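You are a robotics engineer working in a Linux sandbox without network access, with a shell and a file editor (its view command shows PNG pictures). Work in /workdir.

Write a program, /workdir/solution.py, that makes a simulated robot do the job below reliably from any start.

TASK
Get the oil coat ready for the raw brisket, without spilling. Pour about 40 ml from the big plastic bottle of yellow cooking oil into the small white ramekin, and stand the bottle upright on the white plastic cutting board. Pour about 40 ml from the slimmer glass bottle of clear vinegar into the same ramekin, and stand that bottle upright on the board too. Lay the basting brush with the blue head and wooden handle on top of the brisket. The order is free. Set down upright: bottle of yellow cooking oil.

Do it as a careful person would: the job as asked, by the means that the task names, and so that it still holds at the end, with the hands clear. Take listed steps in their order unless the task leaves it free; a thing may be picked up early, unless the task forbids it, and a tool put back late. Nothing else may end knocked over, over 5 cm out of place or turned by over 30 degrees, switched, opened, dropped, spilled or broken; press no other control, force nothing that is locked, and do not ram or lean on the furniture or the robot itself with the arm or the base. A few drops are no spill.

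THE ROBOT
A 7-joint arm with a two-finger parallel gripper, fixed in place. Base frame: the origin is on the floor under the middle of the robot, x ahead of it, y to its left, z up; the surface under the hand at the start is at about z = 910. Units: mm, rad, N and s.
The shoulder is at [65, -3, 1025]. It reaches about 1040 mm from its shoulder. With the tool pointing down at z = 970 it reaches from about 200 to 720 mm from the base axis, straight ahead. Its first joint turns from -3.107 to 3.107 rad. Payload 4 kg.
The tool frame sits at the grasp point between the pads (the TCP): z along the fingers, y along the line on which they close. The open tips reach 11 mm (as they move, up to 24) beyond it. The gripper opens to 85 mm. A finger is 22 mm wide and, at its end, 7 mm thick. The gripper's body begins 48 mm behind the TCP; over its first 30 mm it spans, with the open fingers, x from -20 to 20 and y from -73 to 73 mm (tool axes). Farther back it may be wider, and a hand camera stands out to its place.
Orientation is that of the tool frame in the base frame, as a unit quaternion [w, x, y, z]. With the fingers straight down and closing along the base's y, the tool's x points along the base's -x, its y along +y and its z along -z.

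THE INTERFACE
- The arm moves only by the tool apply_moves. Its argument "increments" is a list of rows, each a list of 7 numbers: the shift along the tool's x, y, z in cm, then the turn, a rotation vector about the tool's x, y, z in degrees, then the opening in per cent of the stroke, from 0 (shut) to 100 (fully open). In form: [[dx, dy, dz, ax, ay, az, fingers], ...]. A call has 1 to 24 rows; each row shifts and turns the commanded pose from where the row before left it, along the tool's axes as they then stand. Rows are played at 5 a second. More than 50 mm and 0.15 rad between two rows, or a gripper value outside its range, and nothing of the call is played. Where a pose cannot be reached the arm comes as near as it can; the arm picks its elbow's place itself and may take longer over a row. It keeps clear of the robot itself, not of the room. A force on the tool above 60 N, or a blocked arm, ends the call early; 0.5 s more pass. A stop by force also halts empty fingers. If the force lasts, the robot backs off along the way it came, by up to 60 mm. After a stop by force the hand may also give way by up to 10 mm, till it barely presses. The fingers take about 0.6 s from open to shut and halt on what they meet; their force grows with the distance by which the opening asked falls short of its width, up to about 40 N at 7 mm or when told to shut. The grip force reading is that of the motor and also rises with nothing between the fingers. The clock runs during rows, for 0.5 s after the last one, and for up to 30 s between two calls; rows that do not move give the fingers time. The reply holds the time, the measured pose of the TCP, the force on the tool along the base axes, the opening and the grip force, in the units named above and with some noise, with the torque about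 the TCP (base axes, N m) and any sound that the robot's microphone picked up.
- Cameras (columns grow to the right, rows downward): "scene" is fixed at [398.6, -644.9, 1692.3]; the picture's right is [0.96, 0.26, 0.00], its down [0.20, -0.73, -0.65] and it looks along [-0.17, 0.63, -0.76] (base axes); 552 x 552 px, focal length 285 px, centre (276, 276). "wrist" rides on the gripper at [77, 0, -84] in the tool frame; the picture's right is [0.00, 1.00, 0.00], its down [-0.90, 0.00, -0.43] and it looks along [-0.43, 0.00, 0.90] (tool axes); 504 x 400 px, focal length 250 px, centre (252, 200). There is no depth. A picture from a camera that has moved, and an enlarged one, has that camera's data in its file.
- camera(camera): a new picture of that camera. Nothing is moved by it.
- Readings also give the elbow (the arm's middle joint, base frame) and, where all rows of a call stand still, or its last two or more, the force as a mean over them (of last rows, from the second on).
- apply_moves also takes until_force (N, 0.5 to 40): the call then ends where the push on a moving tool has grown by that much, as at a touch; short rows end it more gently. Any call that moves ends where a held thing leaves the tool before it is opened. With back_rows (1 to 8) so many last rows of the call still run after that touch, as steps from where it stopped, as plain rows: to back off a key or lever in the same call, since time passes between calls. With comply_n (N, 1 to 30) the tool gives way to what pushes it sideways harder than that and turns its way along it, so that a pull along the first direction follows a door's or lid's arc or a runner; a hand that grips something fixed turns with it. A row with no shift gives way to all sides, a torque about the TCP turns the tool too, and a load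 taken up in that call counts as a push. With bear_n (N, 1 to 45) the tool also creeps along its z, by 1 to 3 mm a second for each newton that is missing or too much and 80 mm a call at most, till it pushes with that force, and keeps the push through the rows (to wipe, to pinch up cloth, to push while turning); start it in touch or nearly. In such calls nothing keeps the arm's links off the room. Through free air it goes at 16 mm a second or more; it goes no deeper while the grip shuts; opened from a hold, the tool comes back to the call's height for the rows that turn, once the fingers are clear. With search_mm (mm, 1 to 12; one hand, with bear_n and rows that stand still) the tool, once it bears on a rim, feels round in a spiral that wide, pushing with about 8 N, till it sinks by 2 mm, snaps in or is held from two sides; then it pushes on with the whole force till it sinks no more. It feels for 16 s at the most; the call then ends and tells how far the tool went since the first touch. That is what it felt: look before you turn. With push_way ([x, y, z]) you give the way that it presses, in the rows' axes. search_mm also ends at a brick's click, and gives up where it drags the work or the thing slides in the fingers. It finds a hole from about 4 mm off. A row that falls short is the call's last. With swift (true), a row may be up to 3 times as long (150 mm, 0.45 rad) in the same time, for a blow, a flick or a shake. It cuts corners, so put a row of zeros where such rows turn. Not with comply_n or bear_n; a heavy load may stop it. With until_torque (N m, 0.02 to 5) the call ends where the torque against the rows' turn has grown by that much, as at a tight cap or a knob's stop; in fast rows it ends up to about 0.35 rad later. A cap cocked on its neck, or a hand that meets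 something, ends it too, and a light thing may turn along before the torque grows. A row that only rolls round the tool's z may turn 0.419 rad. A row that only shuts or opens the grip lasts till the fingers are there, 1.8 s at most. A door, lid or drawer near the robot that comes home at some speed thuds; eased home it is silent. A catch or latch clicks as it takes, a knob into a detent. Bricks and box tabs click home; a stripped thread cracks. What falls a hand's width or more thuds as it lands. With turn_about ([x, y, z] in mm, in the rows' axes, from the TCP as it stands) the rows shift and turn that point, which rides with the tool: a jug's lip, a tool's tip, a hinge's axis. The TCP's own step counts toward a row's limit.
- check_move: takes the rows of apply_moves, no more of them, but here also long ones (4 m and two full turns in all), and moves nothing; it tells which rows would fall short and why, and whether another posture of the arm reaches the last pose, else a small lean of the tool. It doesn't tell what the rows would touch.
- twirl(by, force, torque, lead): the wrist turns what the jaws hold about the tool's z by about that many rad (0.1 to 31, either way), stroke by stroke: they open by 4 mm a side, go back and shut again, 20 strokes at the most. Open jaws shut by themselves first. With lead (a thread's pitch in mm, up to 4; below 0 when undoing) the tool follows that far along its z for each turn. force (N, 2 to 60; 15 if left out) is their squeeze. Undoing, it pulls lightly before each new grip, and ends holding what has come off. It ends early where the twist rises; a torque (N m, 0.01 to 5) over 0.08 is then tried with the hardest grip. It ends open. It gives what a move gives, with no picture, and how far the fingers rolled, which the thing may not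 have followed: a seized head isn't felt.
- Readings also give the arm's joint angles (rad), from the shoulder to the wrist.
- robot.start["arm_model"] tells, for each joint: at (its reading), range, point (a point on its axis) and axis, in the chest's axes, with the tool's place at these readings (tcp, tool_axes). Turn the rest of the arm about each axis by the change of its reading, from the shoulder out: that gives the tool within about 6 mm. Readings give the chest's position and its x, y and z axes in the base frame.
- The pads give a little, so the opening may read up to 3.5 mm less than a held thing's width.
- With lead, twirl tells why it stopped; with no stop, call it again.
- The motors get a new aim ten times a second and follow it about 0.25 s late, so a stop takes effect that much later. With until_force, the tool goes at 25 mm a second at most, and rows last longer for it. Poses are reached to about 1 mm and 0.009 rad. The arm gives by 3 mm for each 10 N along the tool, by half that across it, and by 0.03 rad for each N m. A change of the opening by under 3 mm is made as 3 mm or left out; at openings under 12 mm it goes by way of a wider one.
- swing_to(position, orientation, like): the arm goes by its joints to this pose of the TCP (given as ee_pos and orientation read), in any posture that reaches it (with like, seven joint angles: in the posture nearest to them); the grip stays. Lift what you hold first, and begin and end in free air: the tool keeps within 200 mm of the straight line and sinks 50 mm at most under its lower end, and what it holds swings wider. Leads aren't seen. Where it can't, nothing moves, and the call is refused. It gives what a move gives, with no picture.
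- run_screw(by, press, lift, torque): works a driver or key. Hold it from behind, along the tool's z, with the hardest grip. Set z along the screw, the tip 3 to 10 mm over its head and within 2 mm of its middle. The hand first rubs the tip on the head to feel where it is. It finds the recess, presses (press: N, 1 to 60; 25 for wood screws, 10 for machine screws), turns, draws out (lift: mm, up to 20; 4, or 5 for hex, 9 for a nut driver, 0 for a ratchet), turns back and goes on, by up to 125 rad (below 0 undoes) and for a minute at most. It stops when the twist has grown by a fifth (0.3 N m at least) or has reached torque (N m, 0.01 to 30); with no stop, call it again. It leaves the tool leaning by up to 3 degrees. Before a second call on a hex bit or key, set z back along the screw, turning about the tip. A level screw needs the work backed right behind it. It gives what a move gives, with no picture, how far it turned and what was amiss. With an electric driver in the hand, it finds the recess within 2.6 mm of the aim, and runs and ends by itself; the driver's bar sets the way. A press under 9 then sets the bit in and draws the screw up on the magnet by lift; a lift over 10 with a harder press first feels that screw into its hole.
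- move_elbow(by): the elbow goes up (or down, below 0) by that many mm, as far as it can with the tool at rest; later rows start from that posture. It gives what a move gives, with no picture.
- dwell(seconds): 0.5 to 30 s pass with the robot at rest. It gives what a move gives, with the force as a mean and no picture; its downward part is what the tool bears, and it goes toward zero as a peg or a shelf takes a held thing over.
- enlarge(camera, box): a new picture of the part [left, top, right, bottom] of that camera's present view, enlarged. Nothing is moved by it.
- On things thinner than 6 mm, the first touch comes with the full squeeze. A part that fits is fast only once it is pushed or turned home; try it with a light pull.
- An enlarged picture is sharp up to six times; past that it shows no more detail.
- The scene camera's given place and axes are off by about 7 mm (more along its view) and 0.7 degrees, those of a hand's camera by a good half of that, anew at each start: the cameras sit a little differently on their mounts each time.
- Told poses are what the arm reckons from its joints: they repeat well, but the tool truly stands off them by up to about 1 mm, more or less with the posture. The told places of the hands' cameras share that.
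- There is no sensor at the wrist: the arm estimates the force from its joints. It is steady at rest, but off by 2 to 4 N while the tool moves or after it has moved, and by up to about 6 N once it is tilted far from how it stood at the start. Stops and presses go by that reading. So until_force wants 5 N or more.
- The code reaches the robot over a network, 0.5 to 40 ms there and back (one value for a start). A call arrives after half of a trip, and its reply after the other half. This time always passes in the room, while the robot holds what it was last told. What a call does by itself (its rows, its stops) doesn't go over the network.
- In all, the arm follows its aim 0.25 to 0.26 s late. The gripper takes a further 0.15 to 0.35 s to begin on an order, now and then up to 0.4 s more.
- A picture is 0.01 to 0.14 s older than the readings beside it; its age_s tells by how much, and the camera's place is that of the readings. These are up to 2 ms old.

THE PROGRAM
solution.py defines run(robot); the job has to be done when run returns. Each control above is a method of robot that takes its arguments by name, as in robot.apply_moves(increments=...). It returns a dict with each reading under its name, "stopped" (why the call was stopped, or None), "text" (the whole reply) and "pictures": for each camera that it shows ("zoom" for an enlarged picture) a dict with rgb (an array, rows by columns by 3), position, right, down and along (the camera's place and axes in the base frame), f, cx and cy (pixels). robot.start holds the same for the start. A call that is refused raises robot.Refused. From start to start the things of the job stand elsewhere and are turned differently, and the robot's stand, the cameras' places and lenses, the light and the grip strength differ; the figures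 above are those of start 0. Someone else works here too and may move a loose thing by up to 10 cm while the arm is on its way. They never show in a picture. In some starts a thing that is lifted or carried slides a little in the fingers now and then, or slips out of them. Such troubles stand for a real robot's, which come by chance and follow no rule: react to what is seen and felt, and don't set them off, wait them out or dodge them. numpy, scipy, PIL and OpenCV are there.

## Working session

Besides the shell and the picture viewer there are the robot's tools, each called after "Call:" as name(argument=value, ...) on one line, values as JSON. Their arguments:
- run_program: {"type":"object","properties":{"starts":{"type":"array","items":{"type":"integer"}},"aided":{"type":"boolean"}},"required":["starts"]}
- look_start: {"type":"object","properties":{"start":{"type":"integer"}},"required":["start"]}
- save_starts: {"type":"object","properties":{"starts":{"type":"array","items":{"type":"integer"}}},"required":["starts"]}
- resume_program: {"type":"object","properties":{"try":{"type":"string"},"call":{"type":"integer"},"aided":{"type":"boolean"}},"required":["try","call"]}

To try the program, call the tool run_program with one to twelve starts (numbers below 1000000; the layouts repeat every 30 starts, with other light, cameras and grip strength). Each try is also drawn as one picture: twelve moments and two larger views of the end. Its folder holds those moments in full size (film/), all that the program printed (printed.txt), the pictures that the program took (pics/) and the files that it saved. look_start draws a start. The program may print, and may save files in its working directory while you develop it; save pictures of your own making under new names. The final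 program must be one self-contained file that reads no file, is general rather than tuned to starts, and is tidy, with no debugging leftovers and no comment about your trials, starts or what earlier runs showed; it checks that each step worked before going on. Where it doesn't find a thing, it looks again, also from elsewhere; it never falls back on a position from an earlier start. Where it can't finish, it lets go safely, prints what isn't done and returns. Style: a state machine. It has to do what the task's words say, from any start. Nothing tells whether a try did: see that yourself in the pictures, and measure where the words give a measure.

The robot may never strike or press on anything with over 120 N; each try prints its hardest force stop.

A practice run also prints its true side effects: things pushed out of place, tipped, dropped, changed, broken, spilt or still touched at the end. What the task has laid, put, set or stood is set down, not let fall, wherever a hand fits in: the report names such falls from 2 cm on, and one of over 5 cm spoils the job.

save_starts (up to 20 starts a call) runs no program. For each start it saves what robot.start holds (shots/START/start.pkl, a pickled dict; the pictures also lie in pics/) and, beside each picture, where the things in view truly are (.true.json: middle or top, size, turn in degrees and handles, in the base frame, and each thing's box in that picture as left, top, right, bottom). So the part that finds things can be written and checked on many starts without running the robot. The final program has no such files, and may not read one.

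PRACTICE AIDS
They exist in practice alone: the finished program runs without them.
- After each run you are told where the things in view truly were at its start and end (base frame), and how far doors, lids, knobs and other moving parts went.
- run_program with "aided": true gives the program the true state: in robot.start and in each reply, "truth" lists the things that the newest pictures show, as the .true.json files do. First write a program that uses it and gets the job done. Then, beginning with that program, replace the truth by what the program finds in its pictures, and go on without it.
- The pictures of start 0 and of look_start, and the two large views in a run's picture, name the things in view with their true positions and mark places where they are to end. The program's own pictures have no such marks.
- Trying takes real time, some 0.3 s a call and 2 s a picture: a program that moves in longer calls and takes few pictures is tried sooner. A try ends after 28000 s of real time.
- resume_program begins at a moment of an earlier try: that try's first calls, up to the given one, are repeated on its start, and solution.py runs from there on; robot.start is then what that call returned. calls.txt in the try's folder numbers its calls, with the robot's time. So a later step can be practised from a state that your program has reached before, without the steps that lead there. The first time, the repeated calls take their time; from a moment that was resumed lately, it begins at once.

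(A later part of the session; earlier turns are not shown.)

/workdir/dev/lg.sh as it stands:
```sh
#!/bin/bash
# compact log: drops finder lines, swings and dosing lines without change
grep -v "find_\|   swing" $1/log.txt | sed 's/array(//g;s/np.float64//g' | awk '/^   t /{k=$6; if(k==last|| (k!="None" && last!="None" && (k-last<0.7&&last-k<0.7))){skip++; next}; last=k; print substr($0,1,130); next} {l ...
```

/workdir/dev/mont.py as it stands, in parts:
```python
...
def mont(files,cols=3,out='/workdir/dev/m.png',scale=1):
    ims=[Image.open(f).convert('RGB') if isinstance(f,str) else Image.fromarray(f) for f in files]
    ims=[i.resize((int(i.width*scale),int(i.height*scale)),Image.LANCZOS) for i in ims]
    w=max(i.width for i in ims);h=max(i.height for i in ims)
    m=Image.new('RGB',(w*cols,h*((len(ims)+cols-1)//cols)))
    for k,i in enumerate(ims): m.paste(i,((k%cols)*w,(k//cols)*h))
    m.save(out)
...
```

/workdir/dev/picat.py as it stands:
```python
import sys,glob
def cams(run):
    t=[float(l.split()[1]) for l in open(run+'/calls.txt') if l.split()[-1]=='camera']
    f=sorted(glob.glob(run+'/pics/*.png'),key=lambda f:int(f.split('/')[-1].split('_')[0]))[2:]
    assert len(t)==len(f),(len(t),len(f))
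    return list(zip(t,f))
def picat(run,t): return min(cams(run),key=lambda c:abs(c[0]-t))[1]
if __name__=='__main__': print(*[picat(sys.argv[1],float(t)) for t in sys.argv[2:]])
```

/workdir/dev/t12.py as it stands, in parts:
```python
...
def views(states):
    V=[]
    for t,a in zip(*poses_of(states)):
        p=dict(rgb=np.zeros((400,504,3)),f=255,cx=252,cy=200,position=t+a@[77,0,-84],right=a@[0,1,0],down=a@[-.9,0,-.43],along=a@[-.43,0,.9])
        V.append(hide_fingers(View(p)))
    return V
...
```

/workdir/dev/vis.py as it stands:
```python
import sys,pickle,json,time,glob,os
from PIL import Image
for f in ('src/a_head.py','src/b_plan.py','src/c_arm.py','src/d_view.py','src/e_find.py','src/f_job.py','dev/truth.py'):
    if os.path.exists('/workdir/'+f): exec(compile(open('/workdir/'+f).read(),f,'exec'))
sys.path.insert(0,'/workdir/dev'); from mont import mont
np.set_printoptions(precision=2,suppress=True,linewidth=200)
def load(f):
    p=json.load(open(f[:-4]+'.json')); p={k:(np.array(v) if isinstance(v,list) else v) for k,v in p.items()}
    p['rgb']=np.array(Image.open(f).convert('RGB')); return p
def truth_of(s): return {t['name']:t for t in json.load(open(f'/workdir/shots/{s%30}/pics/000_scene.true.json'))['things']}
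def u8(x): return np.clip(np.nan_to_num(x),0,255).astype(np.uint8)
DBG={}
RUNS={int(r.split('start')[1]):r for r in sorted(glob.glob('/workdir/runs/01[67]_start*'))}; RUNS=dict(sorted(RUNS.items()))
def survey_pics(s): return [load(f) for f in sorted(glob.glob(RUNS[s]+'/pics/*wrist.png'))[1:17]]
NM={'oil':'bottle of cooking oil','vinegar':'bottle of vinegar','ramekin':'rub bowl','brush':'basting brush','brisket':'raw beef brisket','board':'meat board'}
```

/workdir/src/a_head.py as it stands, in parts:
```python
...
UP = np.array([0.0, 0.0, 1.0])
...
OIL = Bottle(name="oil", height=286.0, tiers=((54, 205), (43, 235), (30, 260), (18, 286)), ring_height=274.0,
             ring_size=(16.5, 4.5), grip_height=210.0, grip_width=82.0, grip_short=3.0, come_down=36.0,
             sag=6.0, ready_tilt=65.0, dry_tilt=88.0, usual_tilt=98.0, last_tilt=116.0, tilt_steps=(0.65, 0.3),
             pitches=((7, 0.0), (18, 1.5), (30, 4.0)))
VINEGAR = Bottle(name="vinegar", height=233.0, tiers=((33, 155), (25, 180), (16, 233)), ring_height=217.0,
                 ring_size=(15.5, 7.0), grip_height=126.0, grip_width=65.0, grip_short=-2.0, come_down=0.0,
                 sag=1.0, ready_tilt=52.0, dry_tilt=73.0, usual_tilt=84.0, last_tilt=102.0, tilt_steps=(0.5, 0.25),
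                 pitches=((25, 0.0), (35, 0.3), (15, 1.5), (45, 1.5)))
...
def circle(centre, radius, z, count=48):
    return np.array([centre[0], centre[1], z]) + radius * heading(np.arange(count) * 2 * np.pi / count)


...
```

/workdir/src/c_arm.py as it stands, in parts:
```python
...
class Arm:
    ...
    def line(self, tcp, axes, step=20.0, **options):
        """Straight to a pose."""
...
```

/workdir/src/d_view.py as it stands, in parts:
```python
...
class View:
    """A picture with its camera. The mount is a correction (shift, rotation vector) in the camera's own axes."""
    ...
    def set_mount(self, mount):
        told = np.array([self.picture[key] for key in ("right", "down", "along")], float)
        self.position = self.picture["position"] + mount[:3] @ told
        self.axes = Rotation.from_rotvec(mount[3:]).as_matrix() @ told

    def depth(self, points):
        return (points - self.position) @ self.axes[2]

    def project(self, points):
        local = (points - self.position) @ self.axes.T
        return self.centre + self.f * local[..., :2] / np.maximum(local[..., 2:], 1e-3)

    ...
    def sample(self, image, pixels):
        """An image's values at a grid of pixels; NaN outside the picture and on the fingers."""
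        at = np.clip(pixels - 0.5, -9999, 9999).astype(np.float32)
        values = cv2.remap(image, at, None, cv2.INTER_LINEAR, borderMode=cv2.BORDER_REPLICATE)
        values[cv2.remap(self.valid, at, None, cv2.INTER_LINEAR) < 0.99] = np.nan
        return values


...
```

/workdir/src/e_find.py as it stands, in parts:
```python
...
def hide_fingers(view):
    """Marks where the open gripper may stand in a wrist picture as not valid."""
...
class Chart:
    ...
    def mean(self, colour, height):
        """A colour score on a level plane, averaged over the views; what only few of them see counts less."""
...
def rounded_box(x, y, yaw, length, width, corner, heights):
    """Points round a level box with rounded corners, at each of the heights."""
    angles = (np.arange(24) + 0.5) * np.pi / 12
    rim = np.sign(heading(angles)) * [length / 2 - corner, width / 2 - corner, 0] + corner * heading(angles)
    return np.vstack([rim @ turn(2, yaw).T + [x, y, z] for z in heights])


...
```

```bash
cd /workdir; dev/lg.sh runs/025_start2 165 | cut -c1-165
```

```text
== survey 0.0 cpu 1
   mount [0.3 0.5 2.4] [-4.5 -4.   0.6] 0.86
   errors ('board', [ 0.3, -0.8])) ('ramekin', [-0.4, -1.3])) ('oil', [-1.2,  0.3])) ('vinegar', [ 1., -2.])) ('brush', [ 1., -3.])) brisket ([ 225.2, -400.6,    2. 
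== choose 45.9 cpu 14
   grip oil 0.0 None least 4.0 cpu 0.7
   pour az [-95.   7.] 1 112.0 gap [31.] legs 2 cpu 0.0
   grip oil 0.0 -40.0 least 4.0 cpu 0.6
   stand [539.5 114.4 921. ] 45.0 legs 2 cpu 0.6
   grip vinegar 45.0 70.0 least 4.0 cpu 0.6
== grasp 45.9 cpu 31
   ring [ 0.  -2.5  1.8] vs truth [ 0.  -0.8  0.2]
   ring [ 0.   0.4 -0.2] vs truth [ 0.  -0.5  0. ]
   fingers 0 gap 25.7 tcp [ 361.3    6.2 1139.6] t 86.3
   neck hold gap 25.7 mid [-75.1   0.   84.1] true ([-75.7,   0.4,  84.6]), 0)
== stand 87.6 cpu 31
   stand [539.5 114.4 921. ] 45.0 legs 2 cpu 0.6
   neck hold gap 25.7 mid [-75.1   0.   84.1] true ([-75.2,   0.1,  84.8]), 1)
   touch [ 534.8  109.7 1150.6] [-0.5  0.1 -2.3]
   fingers 82.3529411764706 gap 70.3 tcp [ 534.8  109.7 1150.5] t 97.8
   TRUTH bottle of vinegar [ 540.  115. 1067.] -> [ 541.  114. 1037.] tilt 0 at 102.4
   ring [0.  0.7 0.2] vs truth [ 0.  -0.3 -0.3]
== choose 102.4 cpu 32
   pour az [-95.   7.] 1 112.0 gap [31.] legs 2 cpu 0.1
   grip oil 0.0 -40.0 least 4.0 cpu 1.1
== grasp 102.4 cpu 33
   ring [0.  0.4 1.5] vs truth [0.  0.9 0.4]
   ring [-0.6  0.6  0. ] vs truth [0.  1.5 0.4]
   ring [-0.6 -0.1  0. ] vs truth [0.  1.3 0.4]
   touch [ 539.6  -85.3 1122.2] [-0.3 -1.9  2.9]
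   fingers 0 gap 81.5 tcp [ 538.6  -85.4 1122.8] t 124.0
   hold ring [61.3  0.4  3. ] bias [ 0.1  0.9 -0. ] gap 81.5 mid [-69.7  -0.2   3. ] true ([-69.8,  -0.7,   3.9]), 0)
== pour 125.3 cpu 33
   pour az [-90.   7.] 1 112.0 gap [31.8] legs 2 cpu 0.1
   hold ring [58. -9.  3.] bias [ 0.1  0.9 -0. ] gap 79.5 mid [-72.1   5.7   3. ] true ([-74.8,   4.4,   4.8]), 60)
   ramekin [-2.7  3.9  4.7] 1.0 vs truth [-3.2  2.6]
   t 142.5 tilt 92.34 ml 17.03 peak 0.3 gap 79.5 ring [58.5 -9.5  3. ] ram [0.1 4.8 4.1] 0.96
   t 144.2 tilt 92.34 ml None peak 0.27 gap 79.5 ring [58.2 -9.4  3. ] ram [0.  4.8 4.1] 0.96
   t 152.1 tilt 87.58 ml 17.0 peak 0.31 gap 79.5 ring [58.4 -9.6  3. ] ram [0.2 4.6 4.6] 1.0
   t 152.9 tilt 87.58 ml None peak 0.27 gap 79.5 ring [58.4 -9.6  3. ] ram [0.2 4.6 4.6] 1.0
!! pour Trouble('the level in the ramekin cannot be read') 156.4
== recover 156.4 cpu 36
== stand 156.4 cpu 36
   stand [704.3 279.1 921. ] -40.0 legs 2 cpu 0.7
   hold ring [47.5 -8.5  3. ] bias [ 0.1  0.9 -0. ] gap 76.6 mid [-82.5   7.4   3. ] true ([-80.9,   5.8,   8.2]), 6)
   touch [ 701.3  280.3 1146.5] [ 1.4 -2.6  1.1]
   fingers 100.0 gap 85.1 tcp [ 701.1  280.5 1146.5] t 172.2
   TRUTH bottle of cooking oil [ 704.  272. 1084.] -> [ 713.  279. 1064.] tilt 0 at 176.9
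   ring [ 0.  -2.6 10. ] vs truth [0.  1.2 3.1]
== survey 176.9 cpu 37
   mount [ 0.4 -0.6  2.5] [-3.6 -3.8  0.7] 0.86
   errors ('board', [ 0.4, -0.6])) ('ramekin', [-0.3, -1.2])) ('oil', [1. , 1.2])) ('vinegar', [-1. , -1.5])) ('brush', [ 1., -3.])) brisket ([ 225. , -399.9,    2. 
== choose 220.0 cpu 48
   pour az [-80.   7.] 1 112.0 gap [31.3] legs 2 cpu 1.2
   grip oil 0.0 -35.0 least 4.0 cpu 2.0
== grasp 220.0 cpu 63
   ring [0.  2.9 2.3] vs truth [0.  1.3 2.3]
   ring [0.3 0.2 0. ] vs truth [0.  1.5 2.3]
   ring [ 0.2  0.1 -0. ] vs truth [0.  1.6 2.3]
   fingers 0 gap 82.8 tcp [ 711.7  279.1 1131. ] t 267.3
   hold ring [55.   0.5  3. ] bias [ 0.8  0.9 -0. ] gap 78.5 mid [-76.   -0.3   3. ] true ([-75.7,  -1. ,   2. ]), 1)
   touch [ 711.4  278.9 1139.6] [ 0.  -1.7  4.1]
   touch [ 711.6  278.6 1139.7] [ 0.  -2.2  3. ]
!! grasp Slid('the oil did not come up with the hand') 274.8
== recover 274.8 cpu 64
   fingers 100 gap 85.1 tcp [ 711.6  278.7 1139.7] t 276.7
== survey 282.1 cpu 64
   TRUTH bottle of cooking oil [ 714.  278. 1082.] -> [ 713.  279. 1064.] tilt 0 at 292.8
   mount [ 0.5 -0.7  1.7] [-3.8 -4.1  0.6] 0.87
   errors ('board', [ 0.9, -0.7])) ('ramekin', [-0.5, -1.5])) ('oil', [2.5, 0.8])) ('vinegar', [-1. , -1.5])) ('brush', [ 1., -3.])) brisket ([ 224.3, -400.2,    2. 
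== choose 324.9 cpu 74
   pour az [-80.   7.] 1 112.0 gap [31.3] legs 3 cpu 0.4
   grip oil 0.0 -35.0 least 4.0 cpu 1.1
== grasp 324.9 cpu 88
   ring [0.  3.9 1.5] vs truth [0.  1.7 3. ]
   ring [ 0.5  0.3 -0. ] vs truth [0.  2.1 3. ]
   ring [0.3 0.3 0. ] vs truth [0.  2.3 3. ]
   touch [ 712.3  277.5 1130.9] [ 1.7 -0.7  3.6]
   fingers 0 gap 82.8 tcp [ 711.5  277.1 1131.4] t 368.6
   hold ring [63.6 -0.   3. ] bias [ 1.   1.9 -0. ] gap 82.8 mid [-67.4   0.    3. ] true ([-67.1,  -0.3,   1.1]), 0)
== pour 369.9 cpu 88
   pour az [-80.   7.] 1 112.0 gap [31.4] legs 2 cpu 1.3
   hold ring [ 59.2 -12.6   3. ] bias [ 1.   1.9 -0. ] gap 81.2 mid [-70.2   7.5   3. ] true ([-72.5,   5.7,   2.1]), 58)
   ramekin [-4.5  3.5  4.2] 1.0 vs truth [-5.  2.]
   t 386.1 tilt 87.87 ml None peak 0.27 gap 80.9 ring [ 59.  -14.2   3. ] ram [-0.5  4.1  4.4] 1.0
!! pour Trouble('the level in the ramekin cannot be read') 398.9
== recover 398.9 cpu 92
== stand 398.9 cpu 92
   stand [667.4 241.8 921. ] -40.0 legs 3 cpu 1.0
   hold ring [45.3 -6.1  3. ] bias [ 1.   1.9 -0. ] gap 75.6 mid [-85.1   5.7   3. ] true ([-81.8,   3.1,   7.4]), 5)
   touch [ 664.8  242.9 1148.3] [ 2.  -2.7  3. ]
   fingers 100.0 gap 85.1 tcp [ 665.   243.3 1148.6] t 415.0
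   TRUTH bottle of cooking oil [ 668.  237. 1081.] -> [ 679.  242. 1064.] tilt 0 at 419.4
   ring [ 0.  -4.9 11.8] vs truth [0.  1.9 4.9]
== survey 419.4 cpu 93
   mount [ 1.1 -0.6  2.9] [-3.4 -3.6  0.3] 0.86
   errors ('board', [ 0.2, -1.2])) ('ramekin', [-0.6, -1.4])) ('oil', [ 0.1, -0.8])) ('vinegar', [-1. , -1.5])) ('brush', [-2., -3.])) brisket ([ 225.1, -400.5,    2
== choose 462.1 cpu 102
```

```bash
cd /workdir; dev/lg.sh runs/025_start19 150
```

```text
== survey 0.0 cpu 1
   mount [ 2.8 -2.9 -2.3] [ 5.1 -1.5 -0.1] 0.81
   errors ('board', [2.7, 1.7])) ('ramekin', [ 1.7, -1.7])) ('oil', [ 0.4, -1.8])) ('vinegar', [1.5, 1. ])) ('brush', [2., 0.])) brisket ([ 590.1, -22
== choose 39.6 cpu 12
   grip oil 0.0 None least 4.0 cpu 0.5
   grip oil 0.0 None least 4.0 cpu 0.5
   stand [452.8 544.7 921. ] 60.0 legs 2 cpu 0.8
   grip oil 45.0 10.0 least 4.0 cpu 0.8
== grasp 39.6 cpu 28
   ring [ 0.  -0.4  4.9] vs truth [0.  1.4 5.1]
   ring [ 0.   0.7 -1.8] vs truth [0.  2.1 3.3]
   fingers 0 gap 29.2 tcp [ 441.6  130.6 1199. ] t 79.8
   neck hold gap 28.8 mid [-96.6   0.  105.6] true ([-102.5,    0.2,  104.5]), 0)
== stand 81.2 cpu 29
   stand [498.8 544.6 921. ] 25.0 legs 3 cpu 1.0
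   neck hold gap 28.8 mid [-96.6   0.  105.6] true ([-104.2,    0.3,  103.7]), 1)
   touch [ 492.3  541.3 1211.3] [ 0.  -1.1 -0.5]
   touch [ 493.1  541.6 1211.6] [ 0.  -0.9  0.6]
   fingers 82.3529411764706 gap 70.0 tcp [ 493.1  542.1 1211.4] t 95.2
   TRUTH bottle of cooking oil [ 493.  542. 1090.] -> [ 492.  541. 1064.] tilt 0 at 99.9
   ring [ 0.   2.9 -1.6] vs truth [0.  2.  5.1]
== choose 99.9 cpu 30
   pour az [65.  7.] 1 112.0 gap [31.3] legs 3 cpu 0.6
   grip oil 0.0 115.0 least 4.0 cpu 1.4
== grasp 99.9 cpu 31
   ring [ 0.  -8.9 10.7] vs truth [ 0.  -3.8  8.7]
   ring [ 5.1  1.3 -0. ] vs truth [ 0.  -2.5  8.7]
   ring [ 3.1  0.1 -0. ] vs truth [ 0.  -2.4  8.7]
   touch [ 487.4  545.1 1141.4] [ 6.2  0.2 -1.6]
   touch [ 488.   545.3 1135.9] [ 3.5  0.6 -0.4]
   touch [ 487.8  544.8 1135.9] [ 5.6 -0.2 -0.1]
   fingers 0 gap 82.0 tcp [ 487.7  545.  1136.7] t 122.5
   TRUTH bottle of cooking oil [ 492.  541. 1064.] -> [ 491.  545. 1064.] tilt 0 at 122.5
   hold ring [57.4  0.1  3. ] bias [ 7.7  2.3 -0. ] gap 82.0 mid [-73.6  -0.1   3. ] true ([-71.9,   3.9,  -1.9]), 0)
== pour 123.8 cpu 32
   pour az [60.  7.] 1 100.0 gap [21.4] legs 2 cpu 0.2
   hold ring [55.4 -2.   3. ] bias [ 7.7  2.3 -0. ] gap 81.2 mid [-75.6   1.4   3. ] true ([-68.8,   6.3,  -3.2]), 63)
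   ramekin [ 0.4 -0.7  4.8] 1.0 vs truth [ 2.  -2.4]
   t 154.2 tilt 98.82 ml 16.78 peak 0.67 gap 81.2 ring [55.4 -2.6  3. ] ram [-3.  -5.7  3.6] 0.98
   t 155.1 tilt 98.84 ml 23.21 peak 0.81 gap 81.2 ring [55.4 -2.7  3. ] ram [-3.1 -5.8  3.6] 0.98
   t 158.7 tilt 93.97 ml 33.38 peak 1.0 gap 81.2 ring [55.2 -2.6  3. ] ram [-2.9 -5.7  4. ] 1.0
   t 163.7 tilt 99.05 ml 37.16 peak 0.97 gap 81.2 ring [55.6 -2.7  3. ] ram [-3.  -5.7  3.5] 1.0
   t 167.1 tilt 94.42 ml 41.03 peak 1.0 gap 81.2 ring [55.5 -2.6  3. ] ram [-2.8 -5.5  4.2] 1.0
== stand 171.6 cpu 35
   stand [498.8 544.6 921. ] 115.0 legs 2 cpu 0.7
   hold ring [55.2 -3.5  3. ] bias [ 7.7  2.3 -0. ] gap 81.2 mid [-75.7   2.4   3. ] true ([-74.3,   5.2,  -1.1]), 2)
   touch [ 499.2  542.7 1138.5] [ 3.4  0.5 -0.5]
   fingers 100.0 gap 85.2 tcp [ 500.1  543.4 1138.8] t 187.8
   TRUTH bottle of cooking oil [ 504.  545. 1094.] -> [ 502.  542. 1064.] tilt 0 at 192.4
   ring [ 0.  -2.4  2.6] vs truth [ 0.  -4.1  8.4]
== choose 192.4 cpu 36
   pour az [65. 25.] 1 100.0 gap [27.8] legs 2 cpu 0.1
   grip vinegar 0.0 80.0 least 4.0 cpu 1.0
== grasp 192.4 cpu 38
   ring [ 0.  -4.6  6.7] vs truth [ 0.  -3.3  7.9]
   ring [10.5  3.6 -0. ] vs truth [0.  0.3 7.9]
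   ring [10.7 -0.1 -0. ] vs truth [0.  0.1 7.9]
   fingers 0 gap 64.8 tcp [ 412.   264.4 1036.6] t 205.2
   hold ring [89.2 -1.  -2. ] bias [ 4.8  3.7 -0. ] gap 64.8 mid [-11.3  -0.1  -2. ] true ([-10.3,   2.8, -10. ]), 0)
== pour 206.6 cpu 38
   pour az [65. 25.] 1 100.0 gap [27.8] legs 2 cpu 0.1
!! pour Trouble("the vinegar's neck is not where it should be in the hand") 212.9
== recover 212.9 cpu 38
== stand 212.9 cpu 38
   stand [385.4 364.8 921. ] 105.0 legs 1 cpu 0.5
   hold ring [89.1 -1.3 -2. ] bias [ 4.8  3.7 -0. ] gap 64.8 mid [-11.4  -0.1  -2. ] true ([-10.3,   3. ,  -9.3]), 0)
   touch [ 383.7  366.7 1048. ] [ 5.2  2.3 -3.7]
   fingers 100.0 gap 85.2 tcp [ 384.7  366.6 1047.8] t 224.9
   TRUTH bottle of vinegar [ 390.  359. 1069.] -> [ 388.  357. 1037.] tilt 0 at 229.8
   ring [ 0.  -3.  -0.7] vs truth [ 0.  -4.2  7.6]
== survey 229.8 cpu 39
   mount [ 3.4 -2.8 -1.8] [ 5.2 -1.4 -0.4] 0.83
   errors ('board', [3. , 1.1])) ('ramekin', [ 1.7, -2.1])) ('oil', [5. , 5.4])) ('vinegar', [2. , 0.5])) ('brush', [2., 0.])) brisket ([ 589.6, -228.
== choose 276.6 cpu 48
   pour az [65. 25.] 1 100.0 gap [27.8] legs 1 cpu 0.0
   grip vinegar 0.0 100.0 least 4.0 cpu 0.7
== grasp 276.6 cpu 59
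   ring [ 0.  -5.7  9.1] vs truth [ 0.  -3.7  9.2]
   ring [ 9.8  3.8 -0. ] vs truth [0.  0.1 9.2]
   ring [10.7 -0.1 -0. ] vs truth [0.  0.  9.2]
   fingers 0 gap 64.0 tcp [ 385.7  368.6 1047.4] t 317.6
!! grasp Trouble("the vinegar's neck is not where it should be in the hand") 317.6
== recover 317.6 cpu 60
   fingers 100 gap 85.2 tcp [ 385.7  368.6 1047.4] t 319.2
== survey 324.5 cpu 60
   mount [ 4.1 -2.9 -1.8] [ 5.6 -0.3 -1.1] 0.84
   errors ('board', [2.6, 0. ])) ('ramekin', [ 1.2, -1.8])) ('oil', [4.3, 4.8])) ('vinegar', [ 3.5, -0.5])) ('brush', [2., 0.])) brisket ([ 589.3, -22
== choose 372.9 cpu 70
   pour az [65. 25.] 1 100.0 gap [27.8] legs 1 cpu 0.1
   grip vinegar 0.0 100.0 least 4.0 cpu 0.8
== grasp 372.9 cpu 81
   ring [ 0.  -7.1  9.5] vs truth [ 0.  -3.7  8.4]
   ring [ 9.7  4.2 -0. ] vs truth [0.  0.5 8.4]
   ring [10.5 -0.1 -0. ] vs truth [0.  0.3 8.4]
   fingers 0 gap 64.0 tcp [ 386.8  368.4 1047.9] t 411.6
   hold ring [88.5 -0.  -2. ] bias [4.8 3.9 0. ] gap 64.0 mid [-12.  -0.  -2.] true ([-10.4,   2.5,  -9.7]), 1)
== pour 413.0 cpu 81
   pour az [65. 25.] 1 100.0 gap [27.8] legs 1 cpu 0.0
!! pour Trouble("the vinegar's neck is not where it should be in the hand") 419.8
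== recover 419.8 cpu 82
== stand 419.8 cpu 82
   stand [385.4 426.7 921. ] 110.0 legs 2 cpu 0.6
   touch [ 384.1  428.9 1047.9] [ 2.6  1.5 -4.1]
   fingers 100.0 gap 85.2 tcp [ 384.1  428.9 1047.9] t 433.5
   TRUTH bottle of vinegar [ 391.  421. 1069.] -> [ 389.  420. 1037.] tilt 0 at 438.4
   ring [ 0.  -1.2 -1.4] vs truth [ 0.  -2.7  6.6]
== survey 438.4 cpu 83
   mount [ 3.3 -2.5 -3.4] [ 4.4 -1.3 -0.8] 0.83
   errors ('board', [3.2, 1.1])) ('ramekin', [ 1.7, -1.8])) ('oil', [5.3, 6.3])) ('vinegar', [3.5, 2.5])) ('brush', [2., 0.])) brisket ([ 589.8, -228.
== choose 482.3 cpu 91
```

```bash
cd /workdir; cat > dev/ba.py <<'P'
exec(open('/workdir/dev/vis.py').read())
from picat import cams
def tracks(views):
    sift=cv2.SIFT_create(1500,contrastThreshold=0.02); F=[]
    for v in views:
        k,d=sift.detectAndCompute(u8(255*(v.rgb.mean(2)/255)**0.7),cv2.erode(v.valid.astype(np.uint8),None,iterations=4)); F.append((np.array([p.pt for p in k])+0.25,d))
    M=[]; bf=cv2.BFMatcher()
    for i,a in enumerate(views):
        for j,b in enumerate(views[:i]):
            if np.linalg.norm(a.position-b.position)<330:
                for m,n in bf.knnMatch(F[i][1],F[j][1],k=2):
                    if m.distance<0.7*n.distance: M.append((i,j,*F[i][0][m.queryIdx],*F[j][0][m.trainIdx]))
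    return np.array(M)
def geom(views,M,p):
    for v in views: v.set_mount(p[:6])
    P=np.array([v.position for v in views]); Ax=np.array([v.axes for v in views]); I,J=M[:,0].astype(int),M[:,1].astype(int)
    def ray(K,px):
        fl=(px-[252,200])/250/(1+p[6]); fl=fl*(1+p[7]*(fl**2).sum(1,keepdims=True)); r=np.einsum('ni,nij->nj',np.c_[fl,np.ones(len(fl))],Ax[K]); return r/np.linalg.norm(r,axis=1,keepdims=True)
    a,b=ray(I,M[:,2:4]),ray(J,M[:,4:6]); t=P[J]-P[I]; n=np.cross(a,b); e=(n*t).sum(1)/np.sqrt((np.cross(t,a)**2).sum(1)+(np.cross(t,b)**2).sum(1))*250
    s=(np.cross(t,b)*n).sum(1)/(n*n).sum(1); return e,P[I]+a*s[:,None],s
if __name__=='__main__':
  for run in sys.argv[1:]:
    C=cams(run); D=pickle.load(open(run+'/looks.pkl','rb')); t0=time.process_time(); views=[hide_fingers(View(load(f))) for t,f in C[:20]]; M=tracks(views); print(run,len(M),'cpu',round(time.process_time()-t0,1),'used mount',D[20]['mount'][:3],np.degrees(D[20]['mount'][3:]))
    e,X,s=geom(views,M,np.zeros(8)); M=M[(abs(e)<6)&(s>100)&(s<2500)]
    for free in (6,7,8):
        sp=np.array([5,5,7,.007,.007,.007,.05,.05]); sp[free:]=1e-7
        def res(p):
            e=geom(views,M,p)[0]/0.4; return np.r_[np.sign(e)*np.sqrt(np.log1p(e**2)),p/sp]
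        r=optimize.least_squares(res,np.zeros(8),x_scale=sp); p=r.x; e,X,s=geom(views,M,p); sd=np.sqrt(np.diag(np.linalg.inv(r.jac.T@r.jac)))
        z=X[(abs(e)<1)&(abs(X[:,2]-915)<30),2]; h,b=np.histogram(z,np.arange(885,946,3.))
        print(' ',p[:3],np.degrees(p[3:6]),'f%% %.2f k1 %.4f'%(100*p[6],p[7]),'cost %.0f med %.2f'%(r.cost,np.median(abs(e))),'sd',sd[:3],'z mode',b[h.argmax()]+1.5,h.max())
P
python3 dev/ba.py runs/025_start19 runs/025_start2 > /tmp/a.txt & python3 dev/ba.py runs/024_start3 runs/024_start25; wait; cat /tmp/a.txt
```

```text
runs/024_start3 5788 cpu 2.7 used mount [-1.41 -1.77 -5.75] [0.06 0.03 0.14]
  [-2.37 -0.03 -6.29] [-0.16  0.04  0.32] f% -0.00 k1 0.0000 cost 1529 med 0.17 sd [0.26 0.29 0.37] z mode 919.5 305
  [-2.35 -0.09 -5.49] [-0.15  0.04  0.32] f% -0.15 k1 0.0000 cost 1528 med 0.17 sd [0.26 0.29 0.78] z mode 919.5 308
  [-2.52  0.16 -4.76] [-0.17  0.03  0.33] f% -0.20 k1 0.0010 cost 1527 med 0.16 sd [0.27 0.32 0.88] z mode 919.5 303
runs/024_start25 6046 cpu 2.5 used mount [ 2.24 -2.48  2.68] [ 0.31  0.36 -0.1 ]
  [ 0.84 -2.77  0.65] [ 0.22  0.24 -0.07] f% -0.00 k1 0.0000 cost 1654 med 0.18 sd [0.24 0.28 0.36] z mode 919.5 278
  [ 0.85 -2.8   1.1 ] [ 0.22  0.24 -0.08] f% -0.08 k1 0.0000 cost 1654 med 0.18 sd [0.24 0.28 0.72] z mode 919.5 287
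  [ 0.76 -2.7   1.4 ] [ 0.21  0.23 -0.07] f% -0.11 k1 0.0004 cost 1653 med 0.18 sd [0.27 0.31 0.84] z mode 919.5 288
runs/025_start19 4611 cpu 3.0 used mount [ 2.84 -2.95 -2.3 ] [ 0.51 -0.15 -0.01]
  [ 0.8  -2.81 -1.39] [ 0.32 -0.33  0.1 ] f% 0.00 k1 -0.0000 cost 1448 med 0.25 sd [0.31 0.36 0.41] z mode 916.5 261
  [ 0.72 -2.63 -4.5 ] [ 0.3  -0.32  0.12] f% 0.57 k1 -0.0000 cost 1446 med 0.25 sd [0.31 0.36 1.06] z mode 913.5 254
  [ 1.19 -3.58 -6.53] [ 0.39 -0.31  0.08] f% 0.72 k1 -0.0039 cost 1438 med 0.25 sd [0.33 0.4  1.12] z mode 913.5 261
runs/025_start2 4881 cpu 1.8 used mount [0.28 0.51 2.39] [-0.45 -0.4   0.06]
  [1.04 1.1  0.92] [-0.49 -0.37  0.05] f% -0.00 k1 0.0000 cost 1084 med 0.15 sd [0.22 0.32 0.34] z mode 922.5 401
  [1.   1.14 1.36] [-0.49 -0.37  0.05] f% -0.08 k1 0.0000 cost 1084 med 0.15 sd [0.23 0.32 0.78] z mode 922.5 411
  [0.93 1.32 1.67] [-0.51 -0.37  0.06] f% -0.11 k1 0.0005 cost 1084 med 0.15 sd [0.24 0.38 0.87] z mode 922.5 408
```

```bash
cd /workdir; cat > dev/t24.py <<'P'
exec(open('/workdir/dev/vis.py').read())
from picat import cams
run=sys.argv[1]; D=pickle.load(open(run+'/looks.pkl','rb')); C=cams(run); ims=[]
for a in sys.argv[2:]:
    b=OIL if a[0]=='o' else VINEGAR; i=int(np.argmin([abs(t-float(a[1:])) for t,f in C])); d=D[i]; f=C[i][1]
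    v=View(load(f),d['mount'],d['balance']); c=d['truth'][NM[b.name]][0]; foot=np.r_[c[:2],c[2]-b.height/2]
    y,z=np.meshgrid(np.arange(-50,50,.3),np.arange(b.height+24,b.height-80,-.3))
    im=u8(np.dstack([v.sample(np.ascontiguousarray(v.rgb[...,i]),v.project(foot+y[...,None]*d['axes'][:,1]+z[...,None]*UP)) for i in range(3)])*1.2)
    for zz in range(int(b.height-70)//10*10,int(b.height+20),10): r=int((b.height+24-zz)/.3); cv2.putText(im,str(zz),(0,r+4),0,.4,(255,0,0),1); cv2.line(im,(30,r),(45,r),(255,0,0),1)
    for yy in (-16.5,16.5): cv2.line(im,(int((yy+50)/.3),0),(int((yy+50)/.3),400),(255,0,255),1)
    ims.append(im); print(C[i][0],load(f)['f'])
mont(ims,5,scale=1)
P
python3 - <<'P'
import sys; sys.path.insert(0,'/workdir/dev'); from picat import cams
print([t for t,f in cams('/workdir/runs/025_start19') if 40<t<124 or 192<t<214])
P
python3 dev/t24.py runs/025_start19 o109 o112.5 o114 v200 v203
```

```text
[74.4, 76.2, 81.2, 87.4, 99.9, 110.2, 112.2, 113.8, 122.5, 123.9, 192.4, 197.7, 200.4, 202.0, 205.3, 206.6, 211.3]
110.2 249.5
112.2 249.5
113.8 249.5
200.4 249.5
202.0 249.5
```

View /workdir/dev/m.png

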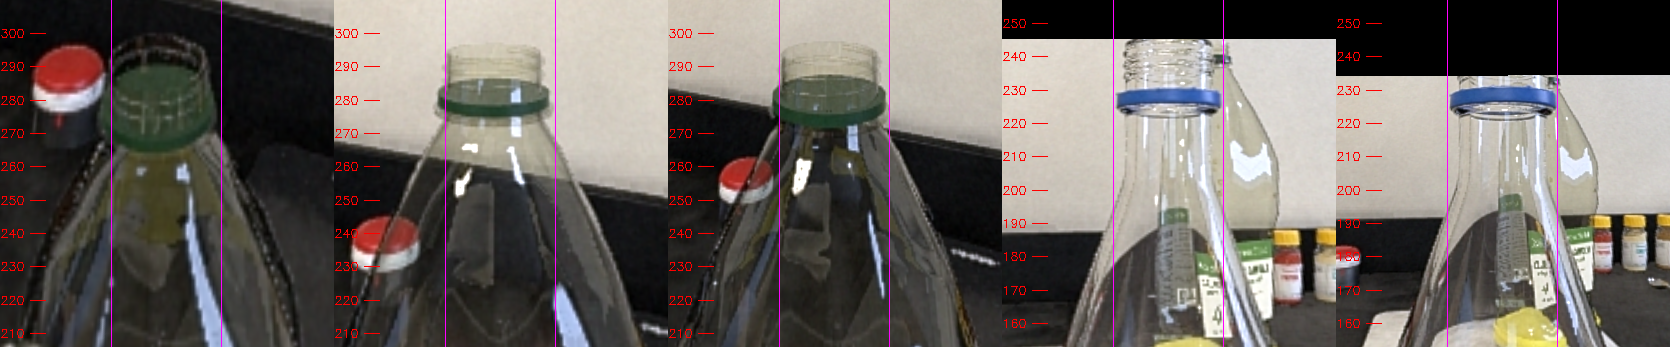

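```bash
cd /workdir; cat > dev/t26.py <<'P'
exec(open('/workdir/dev/vis.py').read())
from picat import cams
MT={'024_start3':[-2.37,-.03,-6.29,-.16,.04,.32],'024_start25':[.84,-2.77,.65,.22,.24,-.07],'025_start19':[.8,-2.81,-1.39,.32,-.33,.1],'025_start2':[1.04,1.1,.92,-.49,-.37,.05]}
ims=[]
for r,m in MT.items():
    run='runs/'+r; C=cams(run); D=pickle.load(open(run+'/looks.pkl','rb')); P=[load(f) for t,f in C[:20]]
    a=np.percentile([p['rgb'] for p in P],85,axis=0); v=View(P[5],np.r_[m[:3],np.radians(m[3:])]); im=cv2.resize(u8(255*(a/255)**.7),None,fx=1.6,fy=1.6); d=D[5]
    for x in (-11,11):
        for y in (-42.5,42.5):
            for z in (11,-26): cv2.circle(im,tuple(np.int32(1.6*v.project(d['tcp']+d['axes']@[x,y,z])).tolist()),2,(255,0,0),-1)
    cv2.putText(im,r,(300,300),0,.7,(255,0,0),2); ims.append(im[270:]); print(r,P[5]['f'],P[5]['cx'],P[5]['cy'],d['axes'].T@(P[5]['position']-d['tcp']),d['axes'].T@P[5]['along'])
mont(ims,2,scale=1)
P
python3 dev/t26.py
```

```text
024_start3 249.5 252.0 200.0 [ 76.06  -0.41 -85.04] [-0.43  0.    0.9 ]
024_start25 249.5 252.0 200.0 [ 77.21  -0.98 -84.08] [-0.43  0.    0.9 ]
025_start19 249.5 252.0 200.0 [ 76.16  -0.21 -85.07] [-0.43  0.    0.9 ]
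025_start2 249.5 252.0 200.0 [ 76.02   0.17 -85.1 ] [-0.43  0.    0.9 ]
```

View /workdir/dev/m.png

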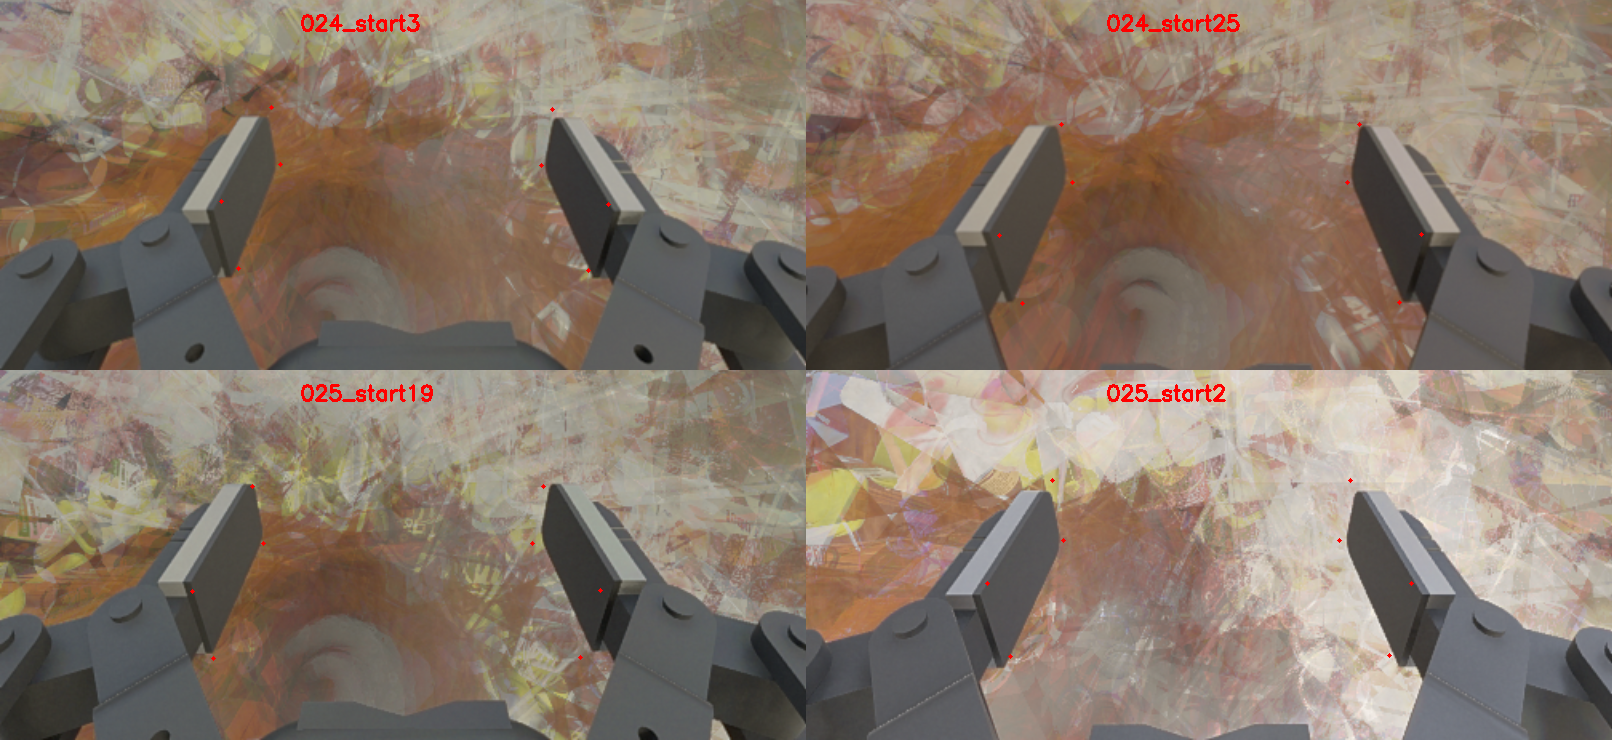

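```bash
cd /workdir; cat > dev/over.py <<'P'
exec(open('/workdir/dev/vis.py').read())
from picat import cams
run=sys.argv[1]; D=pickle.load(open(run+'/looks.pkl','rb')); C=cams(run); ims=[]
for a in sys.argv[2:]:
    i=int(np.argmin([abs(t-float(a)) for t,f in C])); d=D[i]; v=View(load(C[i][1]),D[max(i,20)]['mount'],D[max(i,20)]['balance']); T=d['truth']; im=cv2.resize(u8(v.rgb),None,fx=1.6,fy=1.6,interpolation=cv2.INTER_CUBIC)
    pts=[circle(T['rub bowl'][0],44,955)]; b=T['meat board']; c=rounded_box(*b[0][:2],np.radians(b[1]),380,260,15,(921,)); pts+=[c+(np.roll(c,1,0)-c)*k for k in np.linspace(0,1,15)]
    for bt in (OIL,VINEGAR):
        c=T[NM[bt.name]][0]; pts+=[circle(c,bt.ring_size[0],c[2]-bt.height/2+bt.ring_height,16)]
    c=T[NM['vinegar']][0]; pts+=[circle(c,33,c[2]-115,24)]
    for p in np.vstack(pts):
        if v.depth(p)>20: cv2.circle(im,tuple(np.int32(1.6*v.project(p)).tolist()),1,(255,0,0),-1)
    ims.append(im)
mont(ims,2,scale=1)
P
python3 dev/over.py runs/025_start19 197.7 200.4 74.4 14; python3 -c "
import json
for s in (3,19):
    for t in json.load(open(f'/workdir/shots/{s}/pics/000_scene.true.json'))['things']:
        if 'bottle' in t['name'] or 'bowl' in t['name']: print(s,t)
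"
```

```text
3 {'name': 'bottle of cooking oil', 'centre': [576.0, 161.0, 1053.0], 'size': [95.0, 95.0, 286.0], 'yaw': 60.0, 'tilt': 0, 'foot_top_z': [910.0, 1196.0], 'box': [162, 176, 220, 262]}
3 {'name': 'rub bowl', 'centre': [461.0, 22.0, 933.0], 'size': [90.0, 88.0, 46.0], 'yaw': 118.0, 'tilt': 0, 'foot_top_z': [910.0, 956.0], 'box': [229, 189, 257, 220]}
3 {'name': 'bottle of vinegar', 'centre': [490.0, 263.0, 1026.0], 'size': [66.0, 66.0, 233.0], 'yaw': 90.0, 'tilt': 0, 'foot_top_z': [910.0, 1143.0], 'box': [213, 231, 248, 285]}
19 {'name': 'bottle of cooking oil', 'centre': [444.0, 133.0, 1053.0], 'size': [95.0, 95.0, 286.0], 'yaw': -173.0, 'tilt': 0, 'foot_top_z': [910.0, 1196.0], 'box': [274, 184, 302, 259]}
19 {'name': 'rub bowl', 'centre': [432.0, -5.0, 933.0], 'size': [90.0, 88.0, 46.0], 'yaw': -171.0, 'tilt': 0, 'foot_top_z': [910.0, 956.0], 'box': [272, 260, 297, 286]}
19 {'name': 'bottle of vinegar', 'centre': [411.0, 254.0, 1026.0], 'size': [66.0, 66.0, 233.0], 'yaw': -92.0, 'tilt': 0, 'foot_top_z': [910.0, 1143.0], 'box': [270, 182, 286, 237]}
```

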